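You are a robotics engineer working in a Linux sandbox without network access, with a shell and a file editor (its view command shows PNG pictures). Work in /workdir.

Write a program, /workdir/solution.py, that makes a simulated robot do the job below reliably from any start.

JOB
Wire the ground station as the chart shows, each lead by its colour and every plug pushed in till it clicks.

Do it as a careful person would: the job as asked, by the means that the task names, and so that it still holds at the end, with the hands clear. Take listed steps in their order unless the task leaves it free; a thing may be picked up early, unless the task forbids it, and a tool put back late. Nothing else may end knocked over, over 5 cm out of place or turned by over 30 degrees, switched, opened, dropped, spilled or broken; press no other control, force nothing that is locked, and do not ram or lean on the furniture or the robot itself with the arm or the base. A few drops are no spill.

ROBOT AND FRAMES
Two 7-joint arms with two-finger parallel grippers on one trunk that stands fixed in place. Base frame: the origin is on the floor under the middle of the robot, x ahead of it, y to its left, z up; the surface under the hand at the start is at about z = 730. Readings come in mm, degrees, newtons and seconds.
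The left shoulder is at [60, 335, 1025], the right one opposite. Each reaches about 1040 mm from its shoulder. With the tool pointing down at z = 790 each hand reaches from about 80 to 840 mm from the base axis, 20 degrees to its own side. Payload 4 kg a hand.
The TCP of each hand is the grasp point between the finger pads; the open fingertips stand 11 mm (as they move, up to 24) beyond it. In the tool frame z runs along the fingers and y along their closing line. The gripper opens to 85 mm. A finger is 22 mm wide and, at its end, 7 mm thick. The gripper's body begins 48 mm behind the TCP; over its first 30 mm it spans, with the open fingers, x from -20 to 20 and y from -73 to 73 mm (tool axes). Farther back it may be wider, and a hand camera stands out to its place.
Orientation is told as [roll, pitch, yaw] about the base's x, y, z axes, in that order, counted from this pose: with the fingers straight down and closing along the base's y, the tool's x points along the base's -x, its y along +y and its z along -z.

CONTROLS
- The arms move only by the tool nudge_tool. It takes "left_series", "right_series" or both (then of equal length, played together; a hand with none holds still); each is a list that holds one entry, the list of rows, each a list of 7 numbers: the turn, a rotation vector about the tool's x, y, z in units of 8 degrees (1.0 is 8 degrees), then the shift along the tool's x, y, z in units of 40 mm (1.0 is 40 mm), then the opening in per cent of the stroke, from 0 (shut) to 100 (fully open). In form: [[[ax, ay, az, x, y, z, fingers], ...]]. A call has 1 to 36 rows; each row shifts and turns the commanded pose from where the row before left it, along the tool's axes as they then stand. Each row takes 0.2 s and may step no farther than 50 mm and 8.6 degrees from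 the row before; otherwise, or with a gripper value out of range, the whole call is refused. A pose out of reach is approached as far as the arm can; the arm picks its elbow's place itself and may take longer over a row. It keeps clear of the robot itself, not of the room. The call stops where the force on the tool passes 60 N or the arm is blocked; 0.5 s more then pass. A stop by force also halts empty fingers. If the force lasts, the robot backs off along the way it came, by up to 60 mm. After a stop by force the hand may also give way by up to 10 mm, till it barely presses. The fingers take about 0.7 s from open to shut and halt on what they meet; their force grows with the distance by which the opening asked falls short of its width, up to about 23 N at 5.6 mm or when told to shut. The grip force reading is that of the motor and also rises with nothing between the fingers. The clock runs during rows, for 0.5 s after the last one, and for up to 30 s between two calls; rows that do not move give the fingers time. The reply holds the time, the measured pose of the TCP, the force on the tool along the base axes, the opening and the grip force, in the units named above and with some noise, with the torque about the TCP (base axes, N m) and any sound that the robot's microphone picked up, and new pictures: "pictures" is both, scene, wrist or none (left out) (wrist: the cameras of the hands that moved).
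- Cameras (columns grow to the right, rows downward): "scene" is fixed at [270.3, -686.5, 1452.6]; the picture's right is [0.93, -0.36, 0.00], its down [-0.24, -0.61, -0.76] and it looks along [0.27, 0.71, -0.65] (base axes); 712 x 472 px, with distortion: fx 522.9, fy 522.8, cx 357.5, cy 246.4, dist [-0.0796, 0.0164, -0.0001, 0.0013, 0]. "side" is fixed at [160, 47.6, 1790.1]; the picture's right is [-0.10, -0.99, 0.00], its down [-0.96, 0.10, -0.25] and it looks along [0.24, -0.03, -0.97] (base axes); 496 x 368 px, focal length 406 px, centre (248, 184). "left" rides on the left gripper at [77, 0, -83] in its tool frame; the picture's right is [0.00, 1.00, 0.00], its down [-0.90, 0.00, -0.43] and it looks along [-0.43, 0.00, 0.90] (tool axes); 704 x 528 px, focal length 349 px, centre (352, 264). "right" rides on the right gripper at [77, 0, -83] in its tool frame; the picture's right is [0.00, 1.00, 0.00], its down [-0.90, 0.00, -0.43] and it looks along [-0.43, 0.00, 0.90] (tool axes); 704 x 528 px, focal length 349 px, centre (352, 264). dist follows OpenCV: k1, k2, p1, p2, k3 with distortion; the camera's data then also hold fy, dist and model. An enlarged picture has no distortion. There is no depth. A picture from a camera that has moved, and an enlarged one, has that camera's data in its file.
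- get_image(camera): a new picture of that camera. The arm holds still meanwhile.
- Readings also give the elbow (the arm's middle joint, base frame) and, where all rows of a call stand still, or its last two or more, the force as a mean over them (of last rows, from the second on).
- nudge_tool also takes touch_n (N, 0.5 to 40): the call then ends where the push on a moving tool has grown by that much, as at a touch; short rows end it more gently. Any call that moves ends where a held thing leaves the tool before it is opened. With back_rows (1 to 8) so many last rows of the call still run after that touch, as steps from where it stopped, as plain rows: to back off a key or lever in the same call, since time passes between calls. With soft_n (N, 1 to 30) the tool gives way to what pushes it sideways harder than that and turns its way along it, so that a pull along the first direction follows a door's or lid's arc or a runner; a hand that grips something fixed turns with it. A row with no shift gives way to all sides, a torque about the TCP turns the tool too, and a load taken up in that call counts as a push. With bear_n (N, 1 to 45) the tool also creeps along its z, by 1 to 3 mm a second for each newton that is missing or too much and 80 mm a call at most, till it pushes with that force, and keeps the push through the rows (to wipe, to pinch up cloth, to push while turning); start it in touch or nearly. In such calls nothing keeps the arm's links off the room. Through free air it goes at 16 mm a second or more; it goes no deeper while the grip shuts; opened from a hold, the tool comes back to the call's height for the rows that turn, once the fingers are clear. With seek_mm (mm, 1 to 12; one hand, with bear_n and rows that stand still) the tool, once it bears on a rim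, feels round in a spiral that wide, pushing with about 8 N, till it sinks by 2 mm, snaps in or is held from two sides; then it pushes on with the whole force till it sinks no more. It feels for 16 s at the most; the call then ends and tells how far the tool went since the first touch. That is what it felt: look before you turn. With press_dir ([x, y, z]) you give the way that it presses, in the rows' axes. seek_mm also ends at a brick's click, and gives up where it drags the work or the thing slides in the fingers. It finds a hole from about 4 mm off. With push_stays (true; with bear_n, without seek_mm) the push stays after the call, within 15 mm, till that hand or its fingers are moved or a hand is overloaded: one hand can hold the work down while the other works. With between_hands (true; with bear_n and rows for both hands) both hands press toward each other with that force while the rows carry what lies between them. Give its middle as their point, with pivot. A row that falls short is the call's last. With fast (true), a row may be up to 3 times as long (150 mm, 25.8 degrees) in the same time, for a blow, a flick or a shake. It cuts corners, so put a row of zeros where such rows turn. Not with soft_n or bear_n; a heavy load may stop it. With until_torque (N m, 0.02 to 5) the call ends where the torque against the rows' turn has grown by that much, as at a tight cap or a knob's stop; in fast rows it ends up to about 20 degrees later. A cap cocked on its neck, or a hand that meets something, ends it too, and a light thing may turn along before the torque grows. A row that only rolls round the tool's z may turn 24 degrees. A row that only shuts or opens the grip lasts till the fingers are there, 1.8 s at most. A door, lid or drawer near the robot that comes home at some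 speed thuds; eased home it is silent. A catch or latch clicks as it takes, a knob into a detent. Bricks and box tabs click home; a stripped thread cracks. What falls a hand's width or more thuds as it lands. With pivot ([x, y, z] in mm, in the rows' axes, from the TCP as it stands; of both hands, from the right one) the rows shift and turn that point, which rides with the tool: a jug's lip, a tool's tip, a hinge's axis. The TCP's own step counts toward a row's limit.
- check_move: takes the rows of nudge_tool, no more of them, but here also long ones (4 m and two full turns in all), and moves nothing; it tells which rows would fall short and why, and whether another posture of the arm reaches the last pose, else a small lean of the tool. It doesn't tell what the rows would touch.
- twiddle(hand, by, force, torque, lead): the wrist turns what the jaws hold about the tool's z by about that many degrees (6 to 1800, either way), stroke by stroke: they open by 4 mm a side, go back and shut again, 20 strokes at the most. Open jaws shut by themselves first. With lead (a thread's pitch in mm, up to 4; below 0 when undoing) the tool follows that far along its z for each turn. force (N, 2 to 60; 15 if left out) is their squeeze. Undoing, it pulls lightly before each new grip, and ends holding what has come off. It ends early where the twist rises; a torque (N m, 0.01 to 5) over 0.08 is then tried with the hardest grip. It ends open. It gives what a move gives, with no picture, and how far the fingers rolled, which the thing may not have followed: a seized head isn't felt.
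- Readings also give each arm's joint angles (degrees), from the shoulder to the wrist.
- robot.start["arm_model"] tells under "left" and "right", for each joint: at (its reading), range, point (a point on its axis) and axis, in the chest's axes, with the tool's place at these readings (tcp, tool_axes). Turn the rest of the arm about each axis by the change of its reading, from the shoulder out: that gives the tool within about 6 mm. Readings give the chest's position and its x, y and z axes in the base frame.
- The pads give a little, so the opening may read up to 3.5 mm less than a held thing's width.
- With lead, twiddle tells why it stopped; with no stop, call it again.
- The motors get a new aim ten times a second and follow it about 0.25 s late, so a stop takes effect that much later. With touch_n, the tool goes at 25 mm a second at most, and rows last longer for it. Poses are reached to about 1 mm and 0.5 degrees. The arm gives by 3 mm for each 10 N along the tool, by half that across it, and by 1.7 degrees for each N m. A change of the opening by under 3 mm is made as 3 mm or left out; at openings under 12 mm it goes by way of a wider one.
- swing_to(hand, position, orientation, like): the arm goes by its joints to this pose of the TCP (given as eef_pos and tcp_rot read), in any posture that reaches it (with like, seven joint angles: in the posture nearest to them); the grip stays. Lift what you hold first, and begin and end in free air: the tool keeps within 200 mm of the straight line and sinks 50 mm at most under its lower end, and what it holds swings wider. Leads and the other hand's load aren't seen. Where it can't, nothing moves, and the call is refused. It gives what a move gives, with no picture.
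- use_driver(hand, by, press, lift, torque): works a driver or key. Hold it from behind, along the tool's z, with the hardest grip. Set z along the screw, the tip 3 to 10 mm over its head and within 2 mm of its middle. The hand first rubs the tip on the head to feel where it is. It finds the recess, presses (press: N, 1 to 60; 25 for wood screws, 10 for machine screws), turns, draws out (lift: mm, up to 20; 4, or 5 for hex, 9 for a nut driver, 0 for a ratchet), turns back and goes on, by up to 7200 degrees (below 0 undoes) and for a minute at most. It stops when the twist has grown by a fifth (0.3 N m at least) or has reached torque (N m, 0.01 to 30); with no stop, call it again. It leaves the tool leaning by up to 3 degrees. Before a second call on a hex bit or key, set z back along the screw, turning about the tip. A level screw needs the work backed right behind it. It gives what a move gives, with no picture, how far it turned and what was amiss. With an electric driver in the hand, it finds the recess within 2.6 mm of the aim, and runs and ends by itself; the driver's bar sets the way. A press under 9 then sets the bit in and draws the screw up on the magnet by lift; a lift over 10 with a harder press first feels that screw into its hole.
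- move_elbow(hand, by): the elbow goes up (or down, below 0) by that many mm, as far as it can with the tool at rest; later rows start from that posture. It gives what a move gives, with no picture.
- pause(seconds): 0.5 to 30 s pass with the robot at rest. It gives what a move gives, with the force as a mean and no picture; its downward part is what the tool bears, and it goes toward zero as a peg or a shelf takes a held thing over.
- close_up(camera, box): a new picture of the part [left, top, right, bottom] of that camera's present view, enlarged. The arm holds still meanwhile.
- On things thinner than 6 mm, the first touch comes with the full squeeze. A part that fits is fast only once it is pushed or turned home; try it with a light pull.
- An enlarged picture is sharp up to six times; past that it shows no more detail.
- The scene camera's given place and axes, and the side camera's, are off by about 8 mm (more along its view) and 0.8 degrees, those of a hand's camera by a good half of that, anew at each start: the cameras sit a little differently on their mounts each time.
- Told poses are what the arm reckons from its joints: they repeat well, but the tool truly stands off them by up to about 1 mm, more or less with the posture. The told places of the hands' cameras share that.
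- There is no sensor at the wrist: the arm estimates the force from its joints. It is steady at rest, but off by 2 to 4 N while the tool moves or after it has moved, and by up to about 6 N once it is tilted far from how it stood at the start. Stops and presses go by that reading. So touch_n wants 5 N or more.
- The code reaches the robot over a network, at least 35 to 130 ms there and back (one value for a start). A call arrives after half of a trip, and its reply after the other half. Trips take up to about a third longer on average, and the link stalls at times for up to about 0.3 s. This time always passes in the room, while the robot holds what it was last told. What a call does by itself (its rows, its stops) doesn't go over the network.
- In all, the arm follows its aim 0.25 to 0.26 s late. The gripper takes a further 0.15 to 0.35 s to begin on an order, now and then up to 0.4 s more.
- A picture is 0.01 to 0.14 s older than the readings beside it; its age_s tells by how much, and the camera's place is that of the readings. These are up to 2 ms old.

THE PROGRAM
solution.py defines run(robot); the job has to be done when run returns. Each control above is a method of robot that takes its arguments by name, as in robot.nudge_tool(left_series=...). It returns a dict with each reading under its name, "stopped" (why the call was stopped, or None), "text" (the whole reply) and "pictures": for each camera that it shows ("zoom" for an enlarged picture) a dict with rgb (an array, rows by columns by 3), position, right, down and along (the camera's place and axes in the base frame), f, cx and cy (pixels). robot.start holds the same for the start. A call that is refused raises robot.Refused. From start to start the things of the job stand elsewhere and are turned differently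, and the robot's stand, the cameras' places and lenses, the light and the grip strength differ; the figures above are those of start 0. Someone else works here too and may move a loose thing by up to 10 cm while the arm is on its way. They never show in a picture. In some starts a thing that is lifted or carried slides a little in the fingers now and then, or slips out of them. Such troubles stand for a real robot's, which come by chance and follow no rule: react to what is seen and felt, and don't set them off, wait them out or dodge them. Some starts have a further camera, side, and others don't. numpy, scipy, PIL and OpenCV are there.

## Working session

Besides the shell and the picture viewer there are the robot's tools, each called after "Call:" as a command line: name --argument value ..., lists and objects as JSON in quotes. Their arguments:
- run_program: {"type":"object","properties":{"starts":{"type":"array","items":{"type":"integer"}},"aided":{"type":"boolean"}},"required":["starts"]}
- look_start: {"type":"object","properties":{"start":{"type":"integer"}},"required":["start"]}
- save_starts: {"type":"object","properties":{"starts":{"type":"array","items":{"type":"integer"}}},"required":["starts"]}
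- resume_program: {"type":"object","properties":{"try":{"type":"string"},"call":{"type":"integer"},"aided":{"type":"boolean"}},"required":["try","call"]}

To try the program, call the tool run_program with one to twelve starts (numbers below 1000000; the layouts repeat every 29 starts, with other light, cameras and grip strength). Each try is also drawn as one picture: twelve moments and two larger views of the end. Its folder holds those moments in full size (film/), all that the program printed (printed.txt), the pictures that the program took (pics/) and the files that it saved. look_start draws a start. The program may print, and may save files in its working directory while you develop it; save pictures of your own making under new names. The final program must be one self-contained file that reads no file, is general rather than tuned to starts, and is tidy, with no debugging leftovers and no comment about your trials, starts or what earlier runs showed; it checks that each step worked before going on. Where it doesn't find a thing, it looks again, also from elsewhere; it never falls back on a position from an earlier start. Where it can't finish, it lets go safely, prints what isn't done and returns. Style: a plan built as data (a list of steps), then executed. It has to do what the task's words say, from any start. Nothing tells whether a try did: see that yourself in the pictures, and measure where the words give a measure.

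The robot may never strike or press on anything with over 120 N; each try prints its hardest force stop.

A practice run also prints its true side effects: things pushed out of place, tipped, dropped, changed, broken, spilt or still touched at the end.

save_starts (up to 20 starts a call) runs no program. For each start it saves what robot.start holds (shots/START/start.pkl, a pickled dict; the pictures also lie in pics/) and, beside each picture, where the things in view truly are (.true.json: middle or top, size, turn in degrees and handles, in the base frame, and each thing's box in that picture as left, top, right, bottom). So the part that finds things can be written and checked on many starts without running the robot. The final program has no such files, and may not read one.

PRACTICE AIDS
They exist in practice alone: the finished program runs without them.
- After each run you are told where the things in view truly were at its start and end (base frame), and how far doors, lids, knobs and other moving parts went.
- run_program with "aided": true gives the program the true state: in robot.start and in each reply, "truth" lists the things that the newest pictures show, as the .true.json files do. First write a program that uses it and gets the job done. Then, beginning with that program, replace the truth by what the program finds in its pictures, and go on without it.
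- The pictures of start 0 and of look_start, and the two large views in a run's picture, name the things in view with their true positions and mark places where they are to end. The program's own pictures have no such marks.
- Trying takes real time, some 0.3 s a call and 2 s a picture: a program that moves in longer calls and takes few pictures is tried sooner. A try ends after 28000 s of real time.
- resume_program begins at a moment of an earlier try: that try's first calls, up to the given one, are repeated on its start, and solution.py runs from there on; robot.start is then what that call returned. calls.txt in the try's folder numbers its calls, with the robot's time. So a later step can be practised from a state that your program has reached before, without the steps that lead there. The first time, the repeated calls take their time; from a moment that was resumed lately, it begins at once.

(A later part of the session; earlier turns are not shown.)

```bash
cd /workdir; ls; wc -l src/*.py; cat src/a_head.py; cat dev/build.py
```

```text
dev
pics
runs
shots
solution.py
src
start0
  145 src/a_head.py
  359 src/b_vision.py
  211 src/c_robot.py
  421 src/d_job.py
   67 src/z_debug.py
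 1203 total
"""Wire the ground station as its chart shows.

The hand cameras find the row of sockets and are calibrated on it. The plan, a list of steps, then takes
each plug from the table, measures it in the fingers against its socket and pushes it in till it clicks.

Poses are 4 x 4 matrices, lengths mm, angles degrees. Work is planned in the station frame: its origin is
on the table below the leftmost socket, x points into the units' fronts, y to the left and z up. A plug's
frame lies in the middle of its body, with x toward the pin.
"""
import itertools
from collections import namedtuple

import cv2
import numpy as np
from numpy.linalg import inv, norm
from scipy import ndimage
from scipy.optimize import least_squares
from scipy.spatial.transform import Rotation

# ---------------------------------------------------------------- the job and its parts

CHART = {
    "yellow": ("recorder AV IN", "receiver AV OUT"),
    "red": ("receiver 12 V", "battery OUT A"),
    "blue": ("battery OUT B", "monitor 12 V"),
    "white": ("recorder SCREEN", "monitor VIDEO"),
}

Socket = namedtuple("Socket", "y shape")
SOCKETS = {
    "recorder SCREEN": Socket(0, "slot"),
    "recorder AV IN": Socket(-60, "round"),
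    "receiver AV OUT": Socket(-170, "round"),
    "receiver 12 V": Socket(-230, "round"),
    "battery OUT A": Socket(-345, "round"),
    "battery OUT B": Socket(-405, "round"),
    "monitor 12 V": Socket(-540, "round"),
    "monitor VIDEO": Socket(-610, "slot"),
}
SOCKET_Z = 40.0
TABLE_Z = 730.0

# The grey rim round a socket and the hole in it, each as half width, half height and corner radius.
RIMS = {"round": ((7.75, 7.75, 7.75), (2.8, 2.8, 2.8)), "slot": ((12.0, 7.1, 2.0), (8.0, 3.0, 0.5))}

# The units as boxes: lowest and highest corner.
UNITS = [
    ((0, -88, 0), (76, 28, 70)),          # recorder
    ((0, -258, 0), (76, -142, 70)),       # receiver
    ((50, -255, 70), (76, -145, 125)),    # its aerials
    ((0, -438, 0), (96, -312, 80)),       # battery
    ((0, -659, 0), (50, -491, 186)),      # monitor
    ((-20, -659, 72), (0, -491, 186)),    # its hood
]

Lead = namedtuple("Lead", "width height pin cord")
LEADS = {
    "yellow": Lead(13, 13, 14, 240),
    "red": Lead(13, 13, 10, 240),
    "blue": Lead(13, 13, 10, 260),
    "white": Lead(21, 12, 9, 800),
}
BODY = 14.0      # from a plug's middle to either end of its body
TAIL = 24.0      # from its middle to the end of the strain relief


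class Trouble(Exception):
    """A step did not work out."""


# ---------------------------------------------------------------- geometry

def pose(position=(0, 0, 0), roll=0.0, pitch=0.0, yaw=0.0):
    matrix = np.eye(4)
    matrix[:3, :3] = Rotation.from_euler("xyz", [roll, pitch, yaw], degrees=True).as_matrix()
    matrix[:3, 3] = position
    return matrix


def twist(values):
    """The small displacement given as a shift and three angles."""
    return pose(values[:3], *values[3:])


def shifted(matrix, shift):
    return pose(shift) @ matrix


def apply(matrix, points):
    return np.asarray(points, float) @ matrix[:3, :3].T + matrix[:3, 3]


def heading(matrix):
    return float(np.degrees(np.arctan2(matrix[1, 0], matrix[0, 0])))


def wrapped(angle):
    return (angle + 180.0) % 360.0 - 180.0


def turn_between(first, second):
    """The rotation vector from one pose to another, in the first one's axes."""
    return Rotation.from_matrix(first[:3, :3].T @ second[:3, :3]).as_rotvec(degrees=True)


def between(first, second, count):
    """So many even steps from one pose to another, the first pose left out."""
    turn = turn_between(first, second)
    steps = []
    for part in np.arange(1, count + 1) / count:
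        step = np.eye(4)
        step[:3, :3] = first[:3, :3] @ Rotation.from_rotvec(turn * part, degrees=True).as_matrix()
        step[:3, 3] = first[:3, 3] + part * (second[:3, 3] - first[:3, 3])
        steps.append(step)
    return steps


def sampled(way, step, turn):
    """The poses along a way, at most so many mm and degrees apart, its first pose left out."""
    poses = []
    for first, second in zip(way, way[1:]):
        count = max(norm(second[:3, 3] - first[:3, 3]) / step, norm(turn_between(first, second)) / turn, 1)
        poses += between(first, second, int(np.ceil(count)))
    return poses


def lattice(xs, ys, zs):
    return np.stack(np.meshgrid(xs, ys, zs, indexing="ij"), -1).astype(float)


def box_distance(points, low, high):
    """Signed distance of points from a box."""
    beyond = np.maximum(np.subtract(low, points), np.subtract(points, high))
    return norm(np.maximum(beyond, 0), axis=-1) + np.minimum(beyond.max(-1), 0)


def socket_point(name):
    return np.array([0.0, SOCKETS[name].y, SOCKET_Z])


def plug_before(point, gap):
    """A plug in line with the socket at this point, its body so far from the unit's front."""
    return pose(np.subtract(point, (BODY + gap, 0, 0)))


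import sys, ast
src=''.join(open(f'src/{n}.py').read() for n in ('a_head','b_vision','c_robot','d_job'))
if 'final' in sys.argv:
    lines=src.split('\n'); drop=set()
    for n in ast.walk(ast.parse(src)):
        if isinstance(n,ast.Expr) and isinstance(n.value,ast.Call) and getattr(n.value.func,'id','').startswith('note'):
            drop|=set(range(n.lineno-1,n.end_lineno))
    src='\n'.join(l for i,l in enumerate(lines) if i not in drop)
else:
    src+=open('src/z_debug.py').read()
    for a in sys.argv[1:]: src+=open(a).read()
ast.parse(src); open('solution.py','w').write(src); print(len(src.split('\n')),'lines')
```

```bash
cd /workdir; cat src/b_vision.py
```

```text
# ---------------------------------------------------------------- pictures

class View:
    """A picture with its camera's pose (x right, y down, z along the view)."""

    def __init__(self, picture, side, frame, mount):
        self.rgb = np.asarray(picture["rgb"])
        self.side = side
        self.focal = float(picture["f"])
        self.centre = np.array([picture["cx"], picture["cy"]]) - 0.5
        axes = np.array([picture["right"], picture["down"], picture["along"]]).T
        self.told = pose(picture["position"])
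        self.told[:3, :3] = Rotation.from_matrix(axes).as_matrix()
        self.place(frame, mount)

    def place(self, frame, mount):
        self.pose = inv(frame) @ self.told @ mount
        self.eye = self.pose[:3, 3]

    def project(self, points):
        seen = (np.asarray(points, float) - self.eye) @ self.pose[:3, :3]
        return seen[..., :2] / np.maximum(seen[..., 2:], 1e-3) * self.focal + self.centre

    def scale(self, point):
        """Pixels per mm at a point."""
        return self.focal / max((point - self.eye) @ self.pose[:3, 2], 1.0)

    def hit(self, pixel, axis, level):
        """Where a pixel's ray meets the plane on which one coordinate has this level."""
        ray = self.pose[:3, :3] @ np.append((pixel - self.centre) / self.focal, 1.0)
        return self.eye + ray * (level - self.eye[axis]) / ray[axis]

    def shows(self, pixels, margin=0):
        size = np.array(self.rgb.shape[1::-1])
        return np.all((pixels >= margin) & (pixels < size - 1 - margin), axis=-1)

    def sample(self, image, points):
        return lookup(image, self.project(points))

    def greyness(self):
        return self.rgb.min(2).astype(np.float32)


def lookup(image, pixels):
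    pixels = np.clip(pixels, -1e4, 1e4).astype(np.float32)
    return cv2.remap(image, pixels[..., 0], pixels[..., 1], cv2.INTER_LINEAR)


def table_colour(view):
    """The colour of the bare table in a picture, or None if it shows too little of it."""
    pixels = view.rgb[::3, ::3].reshape(-1, 3) + 6.0
    red, blue = np.log(pixels[:, 0] / pixels[:, 1]), np.log(pixels[:, 2] / pixels[:, 1])
    beige = (red > -0.05) & (red < 0.35) & (blue > -0.6) & (red - blue > 0.08) & (pixels[:, 1] > 45)
    return np.median(pixels[beige], 0) if beige.mean() > 0.05 else None


def colour_maps(view, table):
    """How much each pixel looks like each lead and like the table, from 0 to 1."""
    relative = np.log((cv2.GaussianBlur(view.rgb.astype(np.float32), (0, 0), 0.7) + 6) / np.float32(table))
    red, light, blue = relative[..., 0] - relative[..., 1], relative[..., 1], relative[..., 2] - relative[..., 1]
    cool = blue - red

    def ramp(values, none, full):
        return np.clip((values - none) / (full - none), 0, 1).astype(np.float32)

    return {
        "yellow": ramp(blue, -0.15, -0.7) * ramp(red, 0.5, 0.3) * ramp(red, -0.35, -0.2),
        "red": ramp(red, 0.2, 0.9) * ramp(blue + 0.1 * red, -0.3, -0.1),
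        "blue": ramp(cool, 0.55, 1.15),
        "white": ramp(cool, 0.04, 0.18) * ramp(light + blue, -0.15, 0.25) * ramp(cool, 0.8, 0.55),
        "table": ramp(np.hypot(red, blue), 0.2, 0.1) * ramp(light + blue, 0.45, 0.3) * ramp(light, -1.2, -0.9),
    }


def find_edges(image, pixels, normals, reach, blur):
    """How far along each normal the image falls most steeply, and by how much it falls there."""
    steps = np.arange(-reach - 2 * blur, reach + 2 * blur + 0.25, 0.5)
    profiles = lookup(image, pixels[:, None] + steps[None, :, None] * normals[:, None])
    fall = -ndimage.gaussian_filter1d(profiles, 2 * blur, axis=1, order=1, mode="nearest") * 5 * blur
    best = np.argmax(fall * np.exp(-0.5 * (steps / reach) ** 2), axis=1).clip(1, len(steps) - 2)
    before, peak, after = (fall[np.arange(len(best)), best + k] for k in (-1, 0, 1))
    offset = (0.5 * (before - after) / np.minimum(before - 2 * peak + after, -1e-6)).clip(-1, 1)
    return steps[best] + 0.5 * offset, peak


# ---------------------------------------------------------------- sockets

def rounded_distance(ys, zs, shape):
    """Signed distance from a rectangle with round corners."""
    width, height, radius = shape
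    dy, dz = abs(ys) - width + radius, abs(zs) - height + radius
    return np.hypot(np.maximum(dy, 0), np.maximum(dz, 0)) + np.minimum(np.maximum(dy, dz), 0) - radius


def rim_template(shape, pitch):
    rim, hole = RIMS[shape]
    ys, zs = (np.arange(-int((half + 3) / pitch), int((half + 3) / pitch) + 1) * pitch for half in rim[:2])
    ys, zs = np.meshgrid(ys, zs, indexing="ij")
    inside = np.minimum(-rounded_distance(ys, zs, rim), rounded_distance(ys, zs, hole))
    return np.clip(0.5 + inside / 2, 0, 1).astype(np.float32)


def rim_likeness(view, grey, shape, x, ys, zs):
    """How well a socket's rim fits at each place of an upright plane."""
    template = rim_template(shape, ys[1] - ys[0])
    patch = view.sample(grey, lattice([x], ys, zs)[0])
    likeness = cv2.matchTemplate(patch, template, cv2.TM_CCOEFF_NORMED)
    return np.pad(likeness, [(size // 2, size // 2) for size in template.shape])


def socket_candidates(view):
    """Everything in a picture that looks like a socket, as (shape, point at the sockets' height)."""
    grey = view.greyness()
    xs = view.eye[0] + np.arange(60, 520, 6.0)
    ys = view.eye[1] + np.arange(-420, 420, 0.8)
    zs = SOCKET_Z + np.arange(-16, 16, 0.8)
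    found = []
    for shape in RIMS:
        likeness = np.array([rim_likeness(view, grey, shape, x, ys, zs) for x in xs])
        best = likeness.max(2)
        for i, j in zip(*np.nonzero((best == ndimage.maximum_filter(best, (13, 25))) & (best > 0.78))):
            pixel = view.project([xs[i], ys[j], zs[likeness[i, j].argmax()]])
            found.append((shape, view.hit(pixel, 2, SOCKET_Z)))
    return found


def match_row(candidates):
    """The pose of the row of sockets that explains most candidates, and how many sockets it explains."""
    best, best_score, best_count = None, 0.0, 0
    points = np.array([point for _, point in candidates]).reshape(-1, 3)
    model = np.array([socket_point(name) for name in SOCKETS])
    unlike = np.array([[shape != socket.shape for shape, _ in candidates] for socket in SOCKETS.values()])
    for i, j in itertools.permutations(range(len(points)), 2):
        span = points[i] - points[j]
        yaw = np.degrees(np.arctan2(-span[0], span[1]))
        for a, b in itertools.combinations(range(len(model)), 2):
            if abs(yaw) > 30 or unlike[a, i] or unlike[b, j] or abs(norm(span) - model[a, 1] + model[b, 1]) > 20:
                continue
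            row = pose((points[i] + points[j]) / 2, yaw=yaw) @ pose(-(model[a] + model[b]) / 2)
            misses = (norm(apply(row, model)[:, None] - points, axis=2) + 1e3 * unlike).min(1)
            score = np.maximum(1 - (misses / 25) ** 2, 0).sum()
            if score > best_score:
                best, best_score, best_count = row, score, int((misses < 20).sum())
    return best, best_count


def trace_rim(view, shape, point, reach=1.5):
    """The middle of the socket's rim near a point of the units' front, or None if too little of it shows."""
    width, height, radius = RIMS[shape][0]
    angles = np.radians(np.arange(0, 360, 7.5))
    rays = np.stack([0 * angles, np.cos(angles), np.sin(angles)], 1)
    radii = np.arange(5, 15, 0.02)
    distance = rounded_distance(rays[:, 1:2] * radii, rays[:, 2:3] * radii, (width, height, radius))
    rim = rays * radii[abs(distance).argmin(1)][:, None]
    along = np.roll(rim, -1, 0) - np.roll(rim, 1, 0)
    outward = np.cross(along, [1, 0, 0]) / norm(along, axis=1, keepdims=True)
    grey = view.greyness()
    point = np.array(point, float)
    for reach in (reach, 1.0, 0.8):
        pixels = view.project(point + rim)
        normals = view.project(point + rim + outward) - pixels
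        stretch = norm(normals, axis=1)
        offsets, falls = find_edges(grey, pixels, normals / stretch[:, None], max(reach * stretch.mean(), 1.5),
                                    max(0.15 * stretch.mean(), 0.7))
        offsets = offsets / stretch
        good = view.shows(pixels, 3) & (falls > max(0.4 * np.percentile(falls, 80), 8))
        if good.mean() < 0.4:
            return None
        fit = least_squares(lambda v: np.append(outward[good, 1:] @ v[:2] + v[2] - offsets[good], v[2]),
                            np.zeros(3), loss="cauchy", f_scale=0.2)
        point[1:] += fit.x[:2]
    return point if (abs(fit.fun[:-1]) < 0.5).sum() > 0.4 * len(rim) else None


def sight_socket(view, name, reach):
    """Where a socket shows within reach of its expected place, as a point of the units' front, or None."""
    shape, point = SOCKETS[name].shape, socket_point(name)
    if not view.shows(view.project(point), 10):
        return None
    ys = point[1] + np.arange(-reach - 16, reach + 16, 0.5)
    zs = point[2] + np.arange(-reach - 12, reach + 12, 0.5)
    likeness = rim_likeness(view, view.greyness(), shape, 0, ys, zs)
    j, k = np.unravel_index(likeness.argmax(), likeness.shape)
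    return trace_rim(view, shape, (0, ys[j], zs[k])) if likeness[j, k] > 0.75 else None


def calibrate(views, frame, mounts, reach):
    """Fit the station's frame and both cameras' mounts to the sockets in the views.

    Returns the frame, the mounts and the number of sightings per camera that agree with them.
    """
    sightings = []
    for view in views:
        view.place(frame, mounts[view.side])
        seen = {name: sight_socket(view, name, reach) for name in SOCKETS}
        seen = {name: point for name, point in seen.items() if point is not None}
        if seen:
            sightings.append((view, np.array([socket_point(name) for name in seen]), view.project(list(seen.values()))))

    def unpack(values):
        return frame @ pose(values[:3], yaw=values[3]), {"left": twist(values[4:10]), "right": twist(values[10:])}

    def misses(values):
        new_frame, new_mounts = unpack(values)
        result = []
        for view, points, pixels in sightings:
            view.place(new_frame, new_mounts[view.side])
            result.append((view.project(points) - pixels) * norm(points - view.eye, axis=1)[:, None] / view.focal)
        return result

    def residuals(values):
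        height = (unpack(values)[0][2, 3] - TABLE_Z) / 0.25
        return np.concatenate([miss.ravel() / 0.5 for miss in misses(values)]
                              + [values[4:] / np.tile([4, 4, 6, 0.4, 0.4, 0.4], 2), 0.01 * values[:4], [height]])

    fit = least_squares(residuals, np.zeros(16), loss="soft_l1")
    counts = dict.fromkeys(mounts, 0)
    for (view, _, _), miss in zip(sightings, misses(fit.x)):
        counts[view.side] += int((norm(miss, axis=1) < 1.5).sum())
    note("calib", np.round(fit.x[4:], 2), counts, len(fit.fun) // 2 - 8, np.concatenate(misses(fit.x)).std())
    return *unpack(fit.x), counts


# ---------------------------------------------------------------- plugs

def plug_solids(lead):
    """Points that span a plug's body, its strain relief and the start of its cord."""
    radius = 1.8
    ball = lattice(*[np.linspace(0, 1, 4)] * 3).reshape(-1, 3)
    ball = ball[ball.max(1) == 1]
    corner = np.array([BODY, lead.width / 2, lead.height / 2]) - radius + radius * ball / norm(ball, axis=1)[:, None]
    body = np.concatenate([corner * signs for signs in itertools.product((-1, 1), repeat=3)])
    angles = np.radians(np.arange(0, 360, 15))

    def circle(x, size):
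        return np.stack([x + 0 * angles, size * np.cos(angles), size * np.sin(angles)], 1)

    return (body, np.concatenate([circle(-BODY, 4.2), circle(-TAIL, 2.7)]),
            np.concatenate([circle(2 - TAIL, 2.8), circle(-TAIL - 20, 5)]))


def hull_of(pixels):
    return cv2.convexHull(np.clip(pixels, -1e4, 1e4).astype(np.float32))


def silhouette(view, solids, plug):
    """Points of the plug, in its own frame, that lie on its outline in a view, and the outward normals."""
    scale = view.scale(plug[:3, 3])
    shown = [view.project(apply(plug, solid)) for solid in solids]
    hulls = [hull_of(pixels) for pixels in shown]
    points, normals = [], []
    for index in (0, 1):
        order = cv2.convexHull(shown[index].astype(np.float32), returnPoints=False)[:, 0]
        order = np.append(order, order[0])
        corners = shown[index][order]
        sides = np.diff(corners, axis=0)
        run = np.append(0, np.cumsum(norm(sides, axis=1)))
        for length in np.arange(0, run[-1], 0.8 * scale):
            k = np.searchsorted(run, length, side="right") - 1
            part = (length - run[k]) / (run[k + 1] - run[k])
            pixel = corners[k] + part * sides[k]
            if all(cv2.pointPolygonTest(hull, tuple(pixel), True) < -0.7 * scale
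                   for other, hull in enumerate(hulls) if other != index):
                points.append((1 - part) * solids[index][order[k]] + part * solids[index][order[k + 1]])
                normals.append(np.array([sides[k, 1], -sides[k, 0]]) / norm(sides[k]))
    return np.array(points).reshape(-1, 3), np.array(normals).reshape(-1, 2)


def fit_plug(sights, lead, guess, spread, reaches):
    """Fit a plug to its outline in one or more (view, colour map) pairs.

    The spread tells how far the guess may be off along and about the plug's axes. Returns the pose and the
    share of the outline that was found in the worst view.
    """
    solids = plug_solids(lead)
    values = np.zeros(6)
    for reach in reaches:
        plug, edges = guess @ twist(values), []
        for view, image in sights:
            points, normals = silhouette(view, solids, plug)
            if len(points) < 10:
                return guess, 0.0
            scale = view.scale(plug[:3, 3])
            pixels = view.project(apply(plug, points))
            offsets, falls = find_edges(image, pixels, normals, max(reach * scale, 1.5), max(0.2 * scale, 0.8))
            good = view.shows(pixels, 2) & (falls > 0.25)
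            edges.append((view, scale, points, normals, pixels + offsets[:, None] * normals, good))

        def misses(values):
            plug = guess @ twist(values)
            return [(((view.project(apply(plug, points)) - found) * normals).sum(1) / scale)[good]
                    for view, scale, points, normals, found, good in edges]

        def residuals(values):
            width = 0.25 * reach
            softened = [np.sign(miss) * np.sqrt(np.log1p((miss / width) ** 2)) * width / 0.5 for miss in misses(values)]
            return np.concatenate(softened + [values / spread])

        values = least_squares(residuals, values, method="lm").x
    shares = [(abs(miss) < 0.6).sum() / len(edge[2]) for miss, edge in zip(misses(values), edges)]
    note_fit(sights, lead, guess, guess @ twist(values), edges, shares)
    return guess @ twist(values), min(shares)


def plug_pattern(lead, yaw, pitch):
    """Weights whose sum over a colour map seen from above is near 1 on a plug with this heading."""
    steps = np.arange(-40, 40.1, pitch)
    local = apply(pose(yaw=-yaw), lattice(steps, steps, [0])[:, :, 0])
    x, y, half = local[..., 0], abs(local[..., 1]), lead.width / 2
    parts = [
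        (0.4, (abs(x) < BODY - 2) & (y < half - 1)),
        (0.35, (abs(x) < BODY - 2) & (y < half - 1) & (y > half - 3.5)),
        (0.25, (x < -BODY - 2) & (x > -34) & (y < 1.8)),
        (-0.5, (abs(x) < BODY) & (y > half + 4) & (y < half + 8)),
        (-0.35, (x > BODY + 4) & (x < BODY + 16) & (y < half)),
        (-0.3, (x < -BODY - 5) & (x > -30) & (y > 5.5) & (y < half + 4)),
    ]
    return sum(weight * part / part.sum() for weight, part in parts).astype(np.float32)


class Ground:
    """A patch of the table seen from above, as colour maps."""

    def __init__(self, sights, low, high, pitch, level=6.0):
        """Each place is taken from the (view, colour maps, mask of usable pixels) that sees it most steeply."""
        self.low, self.pitch = np.array(low, float), pitch
        self.points = lattice(np.arange(low[0], high[0], pitch), np.arange(low[1], high[1], pitch), [level])[:, :, 0]
        self.maps = {name: np.zeros(self.points.shape[:2], np.float32) for name in sights[0][1]}
        nearest = np.full(self.points.shape[:2], np.inf)
        for view, maps, usable in sights:
            pixels = view.project(self.points)
            distance = norm(self.points[..., :2] - view.eye[:2], axis=-1)
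            better = (lookup(usable, pixels) > 0.99) & (distance < nearest)
            nearest[better] = distance[better]
            for name, image in maps.items():
                self.maps[name][better] = lookup(image, pixels)[better]

    def read(self, image, points):
        return lookup(image, ((np.asarray(points)[..., :2] - self.low) / self.pitch)[None, :, ::-1])[0]

    def distance_from(self, mask):
        return cv2.distanceTransform((~mask).astype(np.uint8), cv2.DIST_L2, 5) * self.pitch

    def plugs(self, colour, count):
        """The likeliest plugs of a colour, as (score, pose), the best first."""
        lead = LEADS[colour]
        yaws = np.arange(-180, 180, 7.5)
        scores = np.array([cv2.filter2D(self.maps[colour], -1, plug_pattern(lead, yaw, self.pitch),
                                        borderType=cv2.BORDER_CONSTANT) for yaw in yaws])
        best, found = scores.max(0), []
        for _ in range(count):
            at = np.unravel_index(best.argmax(), best.shape)
            plug = pose((*self.points[at][:2], lead.height / 2), yaw=yaws[scores[:, at[0], at[1]].argmax()])
            found.append((float(best[at]), plug))
            local = apply(inv(plug), self.points)
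            best[(abs(local[..., 0] + 3) < 28) & (abs(local[..., 1]) < lead.width - 2)] = 0
        return found
```

```bash
cd /workdir; cat src/c_robot.py; cat src/z_debug.py
```

```text
# ---------------------------------------------------------------- the robot

STROKE = 85.0
FINGER = 24.0            # how far the nearly shut fingertips stand beyond the TCP
FINGER_HALF = 11.0
WRIST = 310.0            # from the TCP back to the wrist's middle
WRIST_REACH = (247.0, 722.0)
CAMERA = (77.0, 0.0, -83.0)
TRAVEL_Z = 225.0         # a TCP at this height is above everything on the table's near half
DOWN = np.diag([-1.0, 1.0, -1.0, 1.0])


def hand_pose(position, yaw=0.0, lean=0.0):
    """The tool pointing down, its fingers swung forward by the lean."""
    return pose(position, pitch=-lean, yaw=yaw) @ DOWN


def backed(tool, distance):
    return tool @ pose((0, 0, -distance))


def raised(tool, level):
    return shifted(tool, (0, 0, max(level - tool[2, 3], 0)))


def gripper_points(opening):
    """Points on the gripper's skin, in the tool frame."""
    half = opening / 2
    boxes = [((-11, 0, -15), (11, half + 7, FINGER)), ((-11, 0, -18), (11, half + 14, 15)),
             ((-15, 0, -35), (15, half + 34, -20)), ((-19, 0, -55), (19, max(half + 44, 58), -35)),
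             ((-20, 0, -85), (20, max(half + 53, 64), -55)), ((-38, 0, -230), (38, 38, -105)),
             ((-54, 0, -124), (-30, 20, -88)), ((64, 0, -118), (99, 20, -87)), ((38, 0, -175), (82, 45, -138))]
    points = []
    for low, high in boxes:
        grid = lattice(*[np.linspace(a, b, int(np.ceil((b - a) / 13)) + 1) for a, b in zip(low, high)]).reshape(-1, 3)
        points.append(grid[((grid == high) | (grid == low) & [True, False, True]).any(1)])
    points = np.concatenate(points)
    return np.concatenate([points, points * [1, -1, 1]])


def clearance(way, opening, boxes):
    """The least distance between the gripper and any of the boxes along a way."""
    skin = gripper_points(opening)
    points = np.concatenate([apply(tool, skin) for tool in way[:1] + sampled(way, 8, 6)])
    least = 30.0
    for low, high in boxes:
        near = np.all((points > np.subtract(low, 30)) & (points < np.add(high, 30)), axis=1)
        least = box_distance(points[near], low, high).min(initial=least)
    return float(least)


class Arm:
    """One arm with its gripper and camera; poses are in the station frame."""

    def __init__(self, cell, side):
        self.cell, self.side = cell, side
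        self.sign = 1.0 if side == "left" else -1.0
        start = cell.robot.start
        self.opening = min(start[side + "_gripper_width"], STROKE)
        self.posture = list(start[side + "_joint angles"])
        self.shoulder = np.add(start["chest position"], (60.0, 333.0 * self.sign, 0.0))

    def read(self, name):
        return self.cell.reading[f"{self.side}_{name}"]

    @property
    def pose(self):
        return inv(self.cell.frame) @ pose(self.read("eef_pos"), *self.read("tcp_rot")) @ DOWN

    @property
    def force(self):
        return np.array(self.read("contact_force")) @ self.cell.frame[:3, :3]

    @property
    def parking(self):
        return inv(self.cell.frame) @ hand_pose((400, 580 * self.sign, 1060))

    def is_at(self, tool, distance=5.0, angle=3.0):
        return norm(self.pose[:3, 3] - tool[:3, 3]) < distance and norm(turn_between(self.pose, tool)) < angle

    def reach_margin(self, way):
        """How far the wrist stays within the range of distances that the elbow allows."""
        wrists = [(self.cell.frame @ backed(tool, WRIST))[:3, 3] for tool in way[:1] + sampled(way, 15, 6)]
        distances = norm(np.array(wrists) - self.shoulder, axis=1)
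        return float(min(distances.min() - WRIST_REACH[0], WRIST_REACH[1] - distances.max()))

    def rows(self, way, step=45.0, turn=8.0):
        poses = [self.pose] + sampled([self.pose] + list(way), step, turn)
        return [[*(turn_between(first, second) / 8).tolist(), *((inv(first) @ second)[:3, 3] / 40).tolist(),
                 100 * self.opening / STROKE] for first, second in zip(poses, poses[1:])]

    def still(self, count):
        return [[0.0] * 6 + [100 * self.opening / STROKE]] * count

    def can_follow(self, way):
        try:
            reply = self.cell.robot.check_move(**{self.side + "_series": [self.rows(way, 400, 90)]})
        except self.cell.robot.Refused:
            return False
        note("check", self.side, reply["text"][:200])
        return "every row is in reach" in reply["text"]

    def move(self, way, step=45.0, rest=0, **options):
        """Follow a way; tells whether the arm got through without being stopped."""
        return self.cell.play({self: self.rows(way, step) + self.still(rest)}, **options)

    def travel(self, way, step=45.0, rest=0, **options):
        if not self.move(way, step, rest, **options) or not self.is_at(way[-1]):
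            raise Trouble(f"the {self.side} hand did not get where it was sent")

    def settle(self, tool):
        """Take out what a longer move leaves of error."""
        for _ in range(2):
            if not self.is_at(tool, 0.35, 0.4):
                self.move([tool], rest=1)

    def set_fingers(self, opening):
        self.opening = min(opening, STROKE)
        self.cell.play({self: self.still(1) + self.still(2)})

    def press(self, force, rows=5, **options):
        """Push into the units' front with a force."""
        direction = self.pose[0, :3].tolist()
        self.cell.play({self: self.still(rows)}, bear_n=force, press_dir=direction, **options)

    def swing(self, tool):
        """Go by the joints to a pose in free air, in a posture like the arm's first one."""
        target = self.cell.frame @ tool @ DOWN
        angles = Rotation.from_matrix(target[:3, :3]).as_euler("xyz", degrees=True)
        try:
            self.cell.take(self.cell.robot.swing_to(hand=self.side, position=target[:3, 3].tolist(),
                                                    orientation=angles.tolist(), like=self.posture))
        except self.cell.robot.Refused:
            pass

    def look(self, point=None, span=None):
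        """A picture, or an enlarged one that is so many mm wide round a point."""
        robot = self.cell.robot
        if point is None:
            return self.cell.view(self.side, robot.get_image(camera=self.side)["pictures"][self.side])
        lens = self.cell.lenses[self.side]
        lens.pose = self.pose @ self.cell.seats[self.side] @ self.cell.mounts[self.side]
        lens.eye = lens.pose[:3, 3]
        size = np.array(lens.rgb.shape[1::-1])
        box = size * np.clip(span * lens.scale(point) / size[0], 1 / 6, 1)
        corner = np.clip(lens.project(point) - box / 2, 0, size - box)
        reply = robot.close_up(camera=self.side, box=[int(round(v)) for v in (*corner, *(corner + box))])
        return self.cell.view(self.side, reply["pictures"]["zoom"])


class Cell:
    """The robot, with what has been learnt of its cameras and of the station's place."""

    def __init__(self, robot):
        self.robot, self.reading = robot, robot.start
        self.frame = pose((0, 0, TABLE_Z))
        self.clicks = 0
        self.arms = [Arm(self, "left"), Arm(self, "right")]
        self.mounts = {arm.side: np.eye(4) for arm in self.arms}
        self.lenses = {arm.side: self.view(arm.side, robot.start["pictures"][arm.side]) for arm in self.arms}
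        self.seats = {arm.side: inv(arm.pose) @ self.lenses[arm.side].pose for arm in self.arms}
        self.tables = {side: np.array([150.0, 135.0, 110.0]) for side in self.mounts}

    def view(self, side, picture):
        return View(picture, side, self.frame, self.mounts[side])

    def colours(self, view, learn=False):
        """A view's colour maps. The table's hue is learnt from wide views, its brightness from each."""
        seen, known = table_colour(view), self.tables[view.side]
        if seen is not None and learn:
            known = self.tables[view.side] = seen
        return colour_maps(view, known if seen is None else known * seen[1] / known[1])

    def take(self, reply):
        self.reading = reply
        heard = str(reply.get("heard", ""))
        self.clicks += "snap" in heard or "click" in heard
        note_reply(self, reply)

    def play(self, series, **options):
        """Play each arm's rows together; tells whether they ran to their end."""
        length = max(map(len, series.values()))
        series = {arm: rows + arm.still(length - len(rows)) for arm, rows in series.items()}
        for first in range(0, length, 36):
            try:
                self.take(self.robot.nudge_tool(
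                    **{arm.side + "_series": [rows[first:first + 36]] for arm, rows in series.items()}, **options))
            except self.robot.Refused as refusal:
                raise Trouble(f"a move was refused: {refusal}") from refusal
            if self.reading["stopped"]:
                return False
        return True

    def fly(self, targets, strict=True):
        """Bring empty hands to poses above the travel height, together."""
        targets = {arm: tool for arm, tool in targets.items() if not arm.is_at(tool, 3, 1)}
        if targets:
            self.play({arm: arm.rows([raised(arm.pose, TRAVEL_Z), tool]) + arm.still(1) for arm, tool in targets.items()})
        for arm, tool in targets.items():
            if strict and not arm.is_at(tool, 15, 5):
                arm.move([tool], rest=1)
                if not arm.is_at(tool, 15, 5):
                    arm.swing(tool)

    def other(self, arm):
        return self.arms[arm is self.arms[0]]

    def make_room(self, arm):
        self.fly({self.other(arm): self.other(arm).parking})




# ================= development only =================
import pickle, time, traceback
np.set_printoptions(precision=1, suppress=True, linewidth=200)
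DBG = dict(log=[], calls=0, pics=0, n=0, truth={}, fits=[], clock=0.0)
def _fmt(v):
    if isinstance(v, (float, np.floating)): return f"{v:.2f}"
    if isinstance(v, tuple): return "(" + " ".join(_fmt(x) for x in v) + ")"
    return str(v)
def note(*a):
    DBG['log'].append(f"[{DBG['calls']:3d} {DBG['clock']:5.0f}] " + " ".join(_fmt(v) for v in a))
def note_reply(cell, r):
    DBG['clock'] = r['clock']
    if r['stopped'] or r.get('heard'): note("  reply", (r['stopped'] or '')[:110], r.get('heard', ''))
    extra = [l for l in r['text'].split('\n') if not l.startswith(('left_','right_','chest','clock','left j','right j','stopped','heard'))]
    if extra: note("  text", str(extra)[:240])
def _save(tag, im):
    DBG['n'] += 1
    cv2.imwrite(f"d{DBG['n']:03d}_{DBG['calls']:03d}_{tag}.jpg", im[..., ::-1], [1, 88])
def note_fit(sights, lead, guess, plug, edges, shares):
    view, image = sights[-1]; _, scale, points, normals, found, good = edges[-1]
    im = np.ascontiguousarray(view.rgb.copy())
    for u in view.project(apply(plug, points)): cv2.circle(im, tuple(np.round(u).astype(int).tolist()), 1, (0, 255, 255), -1)
    for u, g in zip(found, good):
        if g: cv2.circle(im, tuple(np.round(u).astype(int).tolist()), 1, (255, 0, 255), -1)
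    DBG['fit_im'] = im[::-1, ::-1]
    DBG['fits'].append(dict(calls=DBG['calls'], lead=lead, guess=guess, plug=plug, shares=shares,
        views=[dict(pose=v.pose, focal=v.focal, centre=v.centre, side=v.side, rgb=cv2.imencode('.jpg', v.rgb, [1, 96])[1]) for v, _ in sights]))
def note_plug(tag, job, colour, plug, score, share):
    w = job.cell.frame @ plug @ pose(((LEADS[colour].pin - 10) / 2, 0, 0))
    T = [t for t in DBG['truth'].get('things', []) if t['name'] == colour + ' plug']
    err = ''
    if T:
        t = min(T, key=lambda t: norm(np.array(t['centre']) - w[:3, 3]))
        err = f"err {w[:3,3]-t['centre']} {wrapped(heading(w)-t['yaw']-90):.0f} tilt {t.get('tilt')}"
    note(tag, colour, plug[:3, 3], Rotation.from_matrix(plug[:3, :3]).as_euler('xyz', degrees=True), "score", float(score), "share", float(share), err)
    if 'fit_im' in DBG: _save(tag + '_' + colour, DBG['fit_im'])
def note_ground(g):
    m = g.maps
    im = m['table'][..., None] * np.array([70, 60, 40]) + m['yellow'][..., None] * np.array([255, 255, 0]) + m['red'][..., None] * np.array([255, 0, 0]) + m['blue'][..., None] * np.array([0, 90, 255]) + m['white'][..., None] * 255
    _save('ground', im.clip(0, 255).astype(np.uint8)[::-1, ::-1])
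class _Spy:
    def __init__(s, robot): s._r = robot; s.start = robot.start; s.Refused = robot.Refused
    def __getattr__(s, name):
        f = getattr(s._r, name)
        def call(**kw):
            DBG['calls'] += 1
            r = f(**kw)
            if 'truth' in r and r.get('pictures'):
                t = r['truth']; DBG['truth'] = t if isinstance(t, dict) else {'things': t}
            return r
        return call
_run = run
def run(robot):
    t = time.process_time()
    try:
        _run(_Spy(robot))
    except Exception:
        note(traceback.format_exc()); raise
    finally:
        note("cpu", time.process_time() - t)
        open('log.txt', 'w').write("\n".join(DBG['log']) + "\n")
        pickle.dump(DBG['fits'], open('fits.pkl', 'wb'))
_print = print
def print(*a):
    note("PRINT", *a); _print(*a)
```

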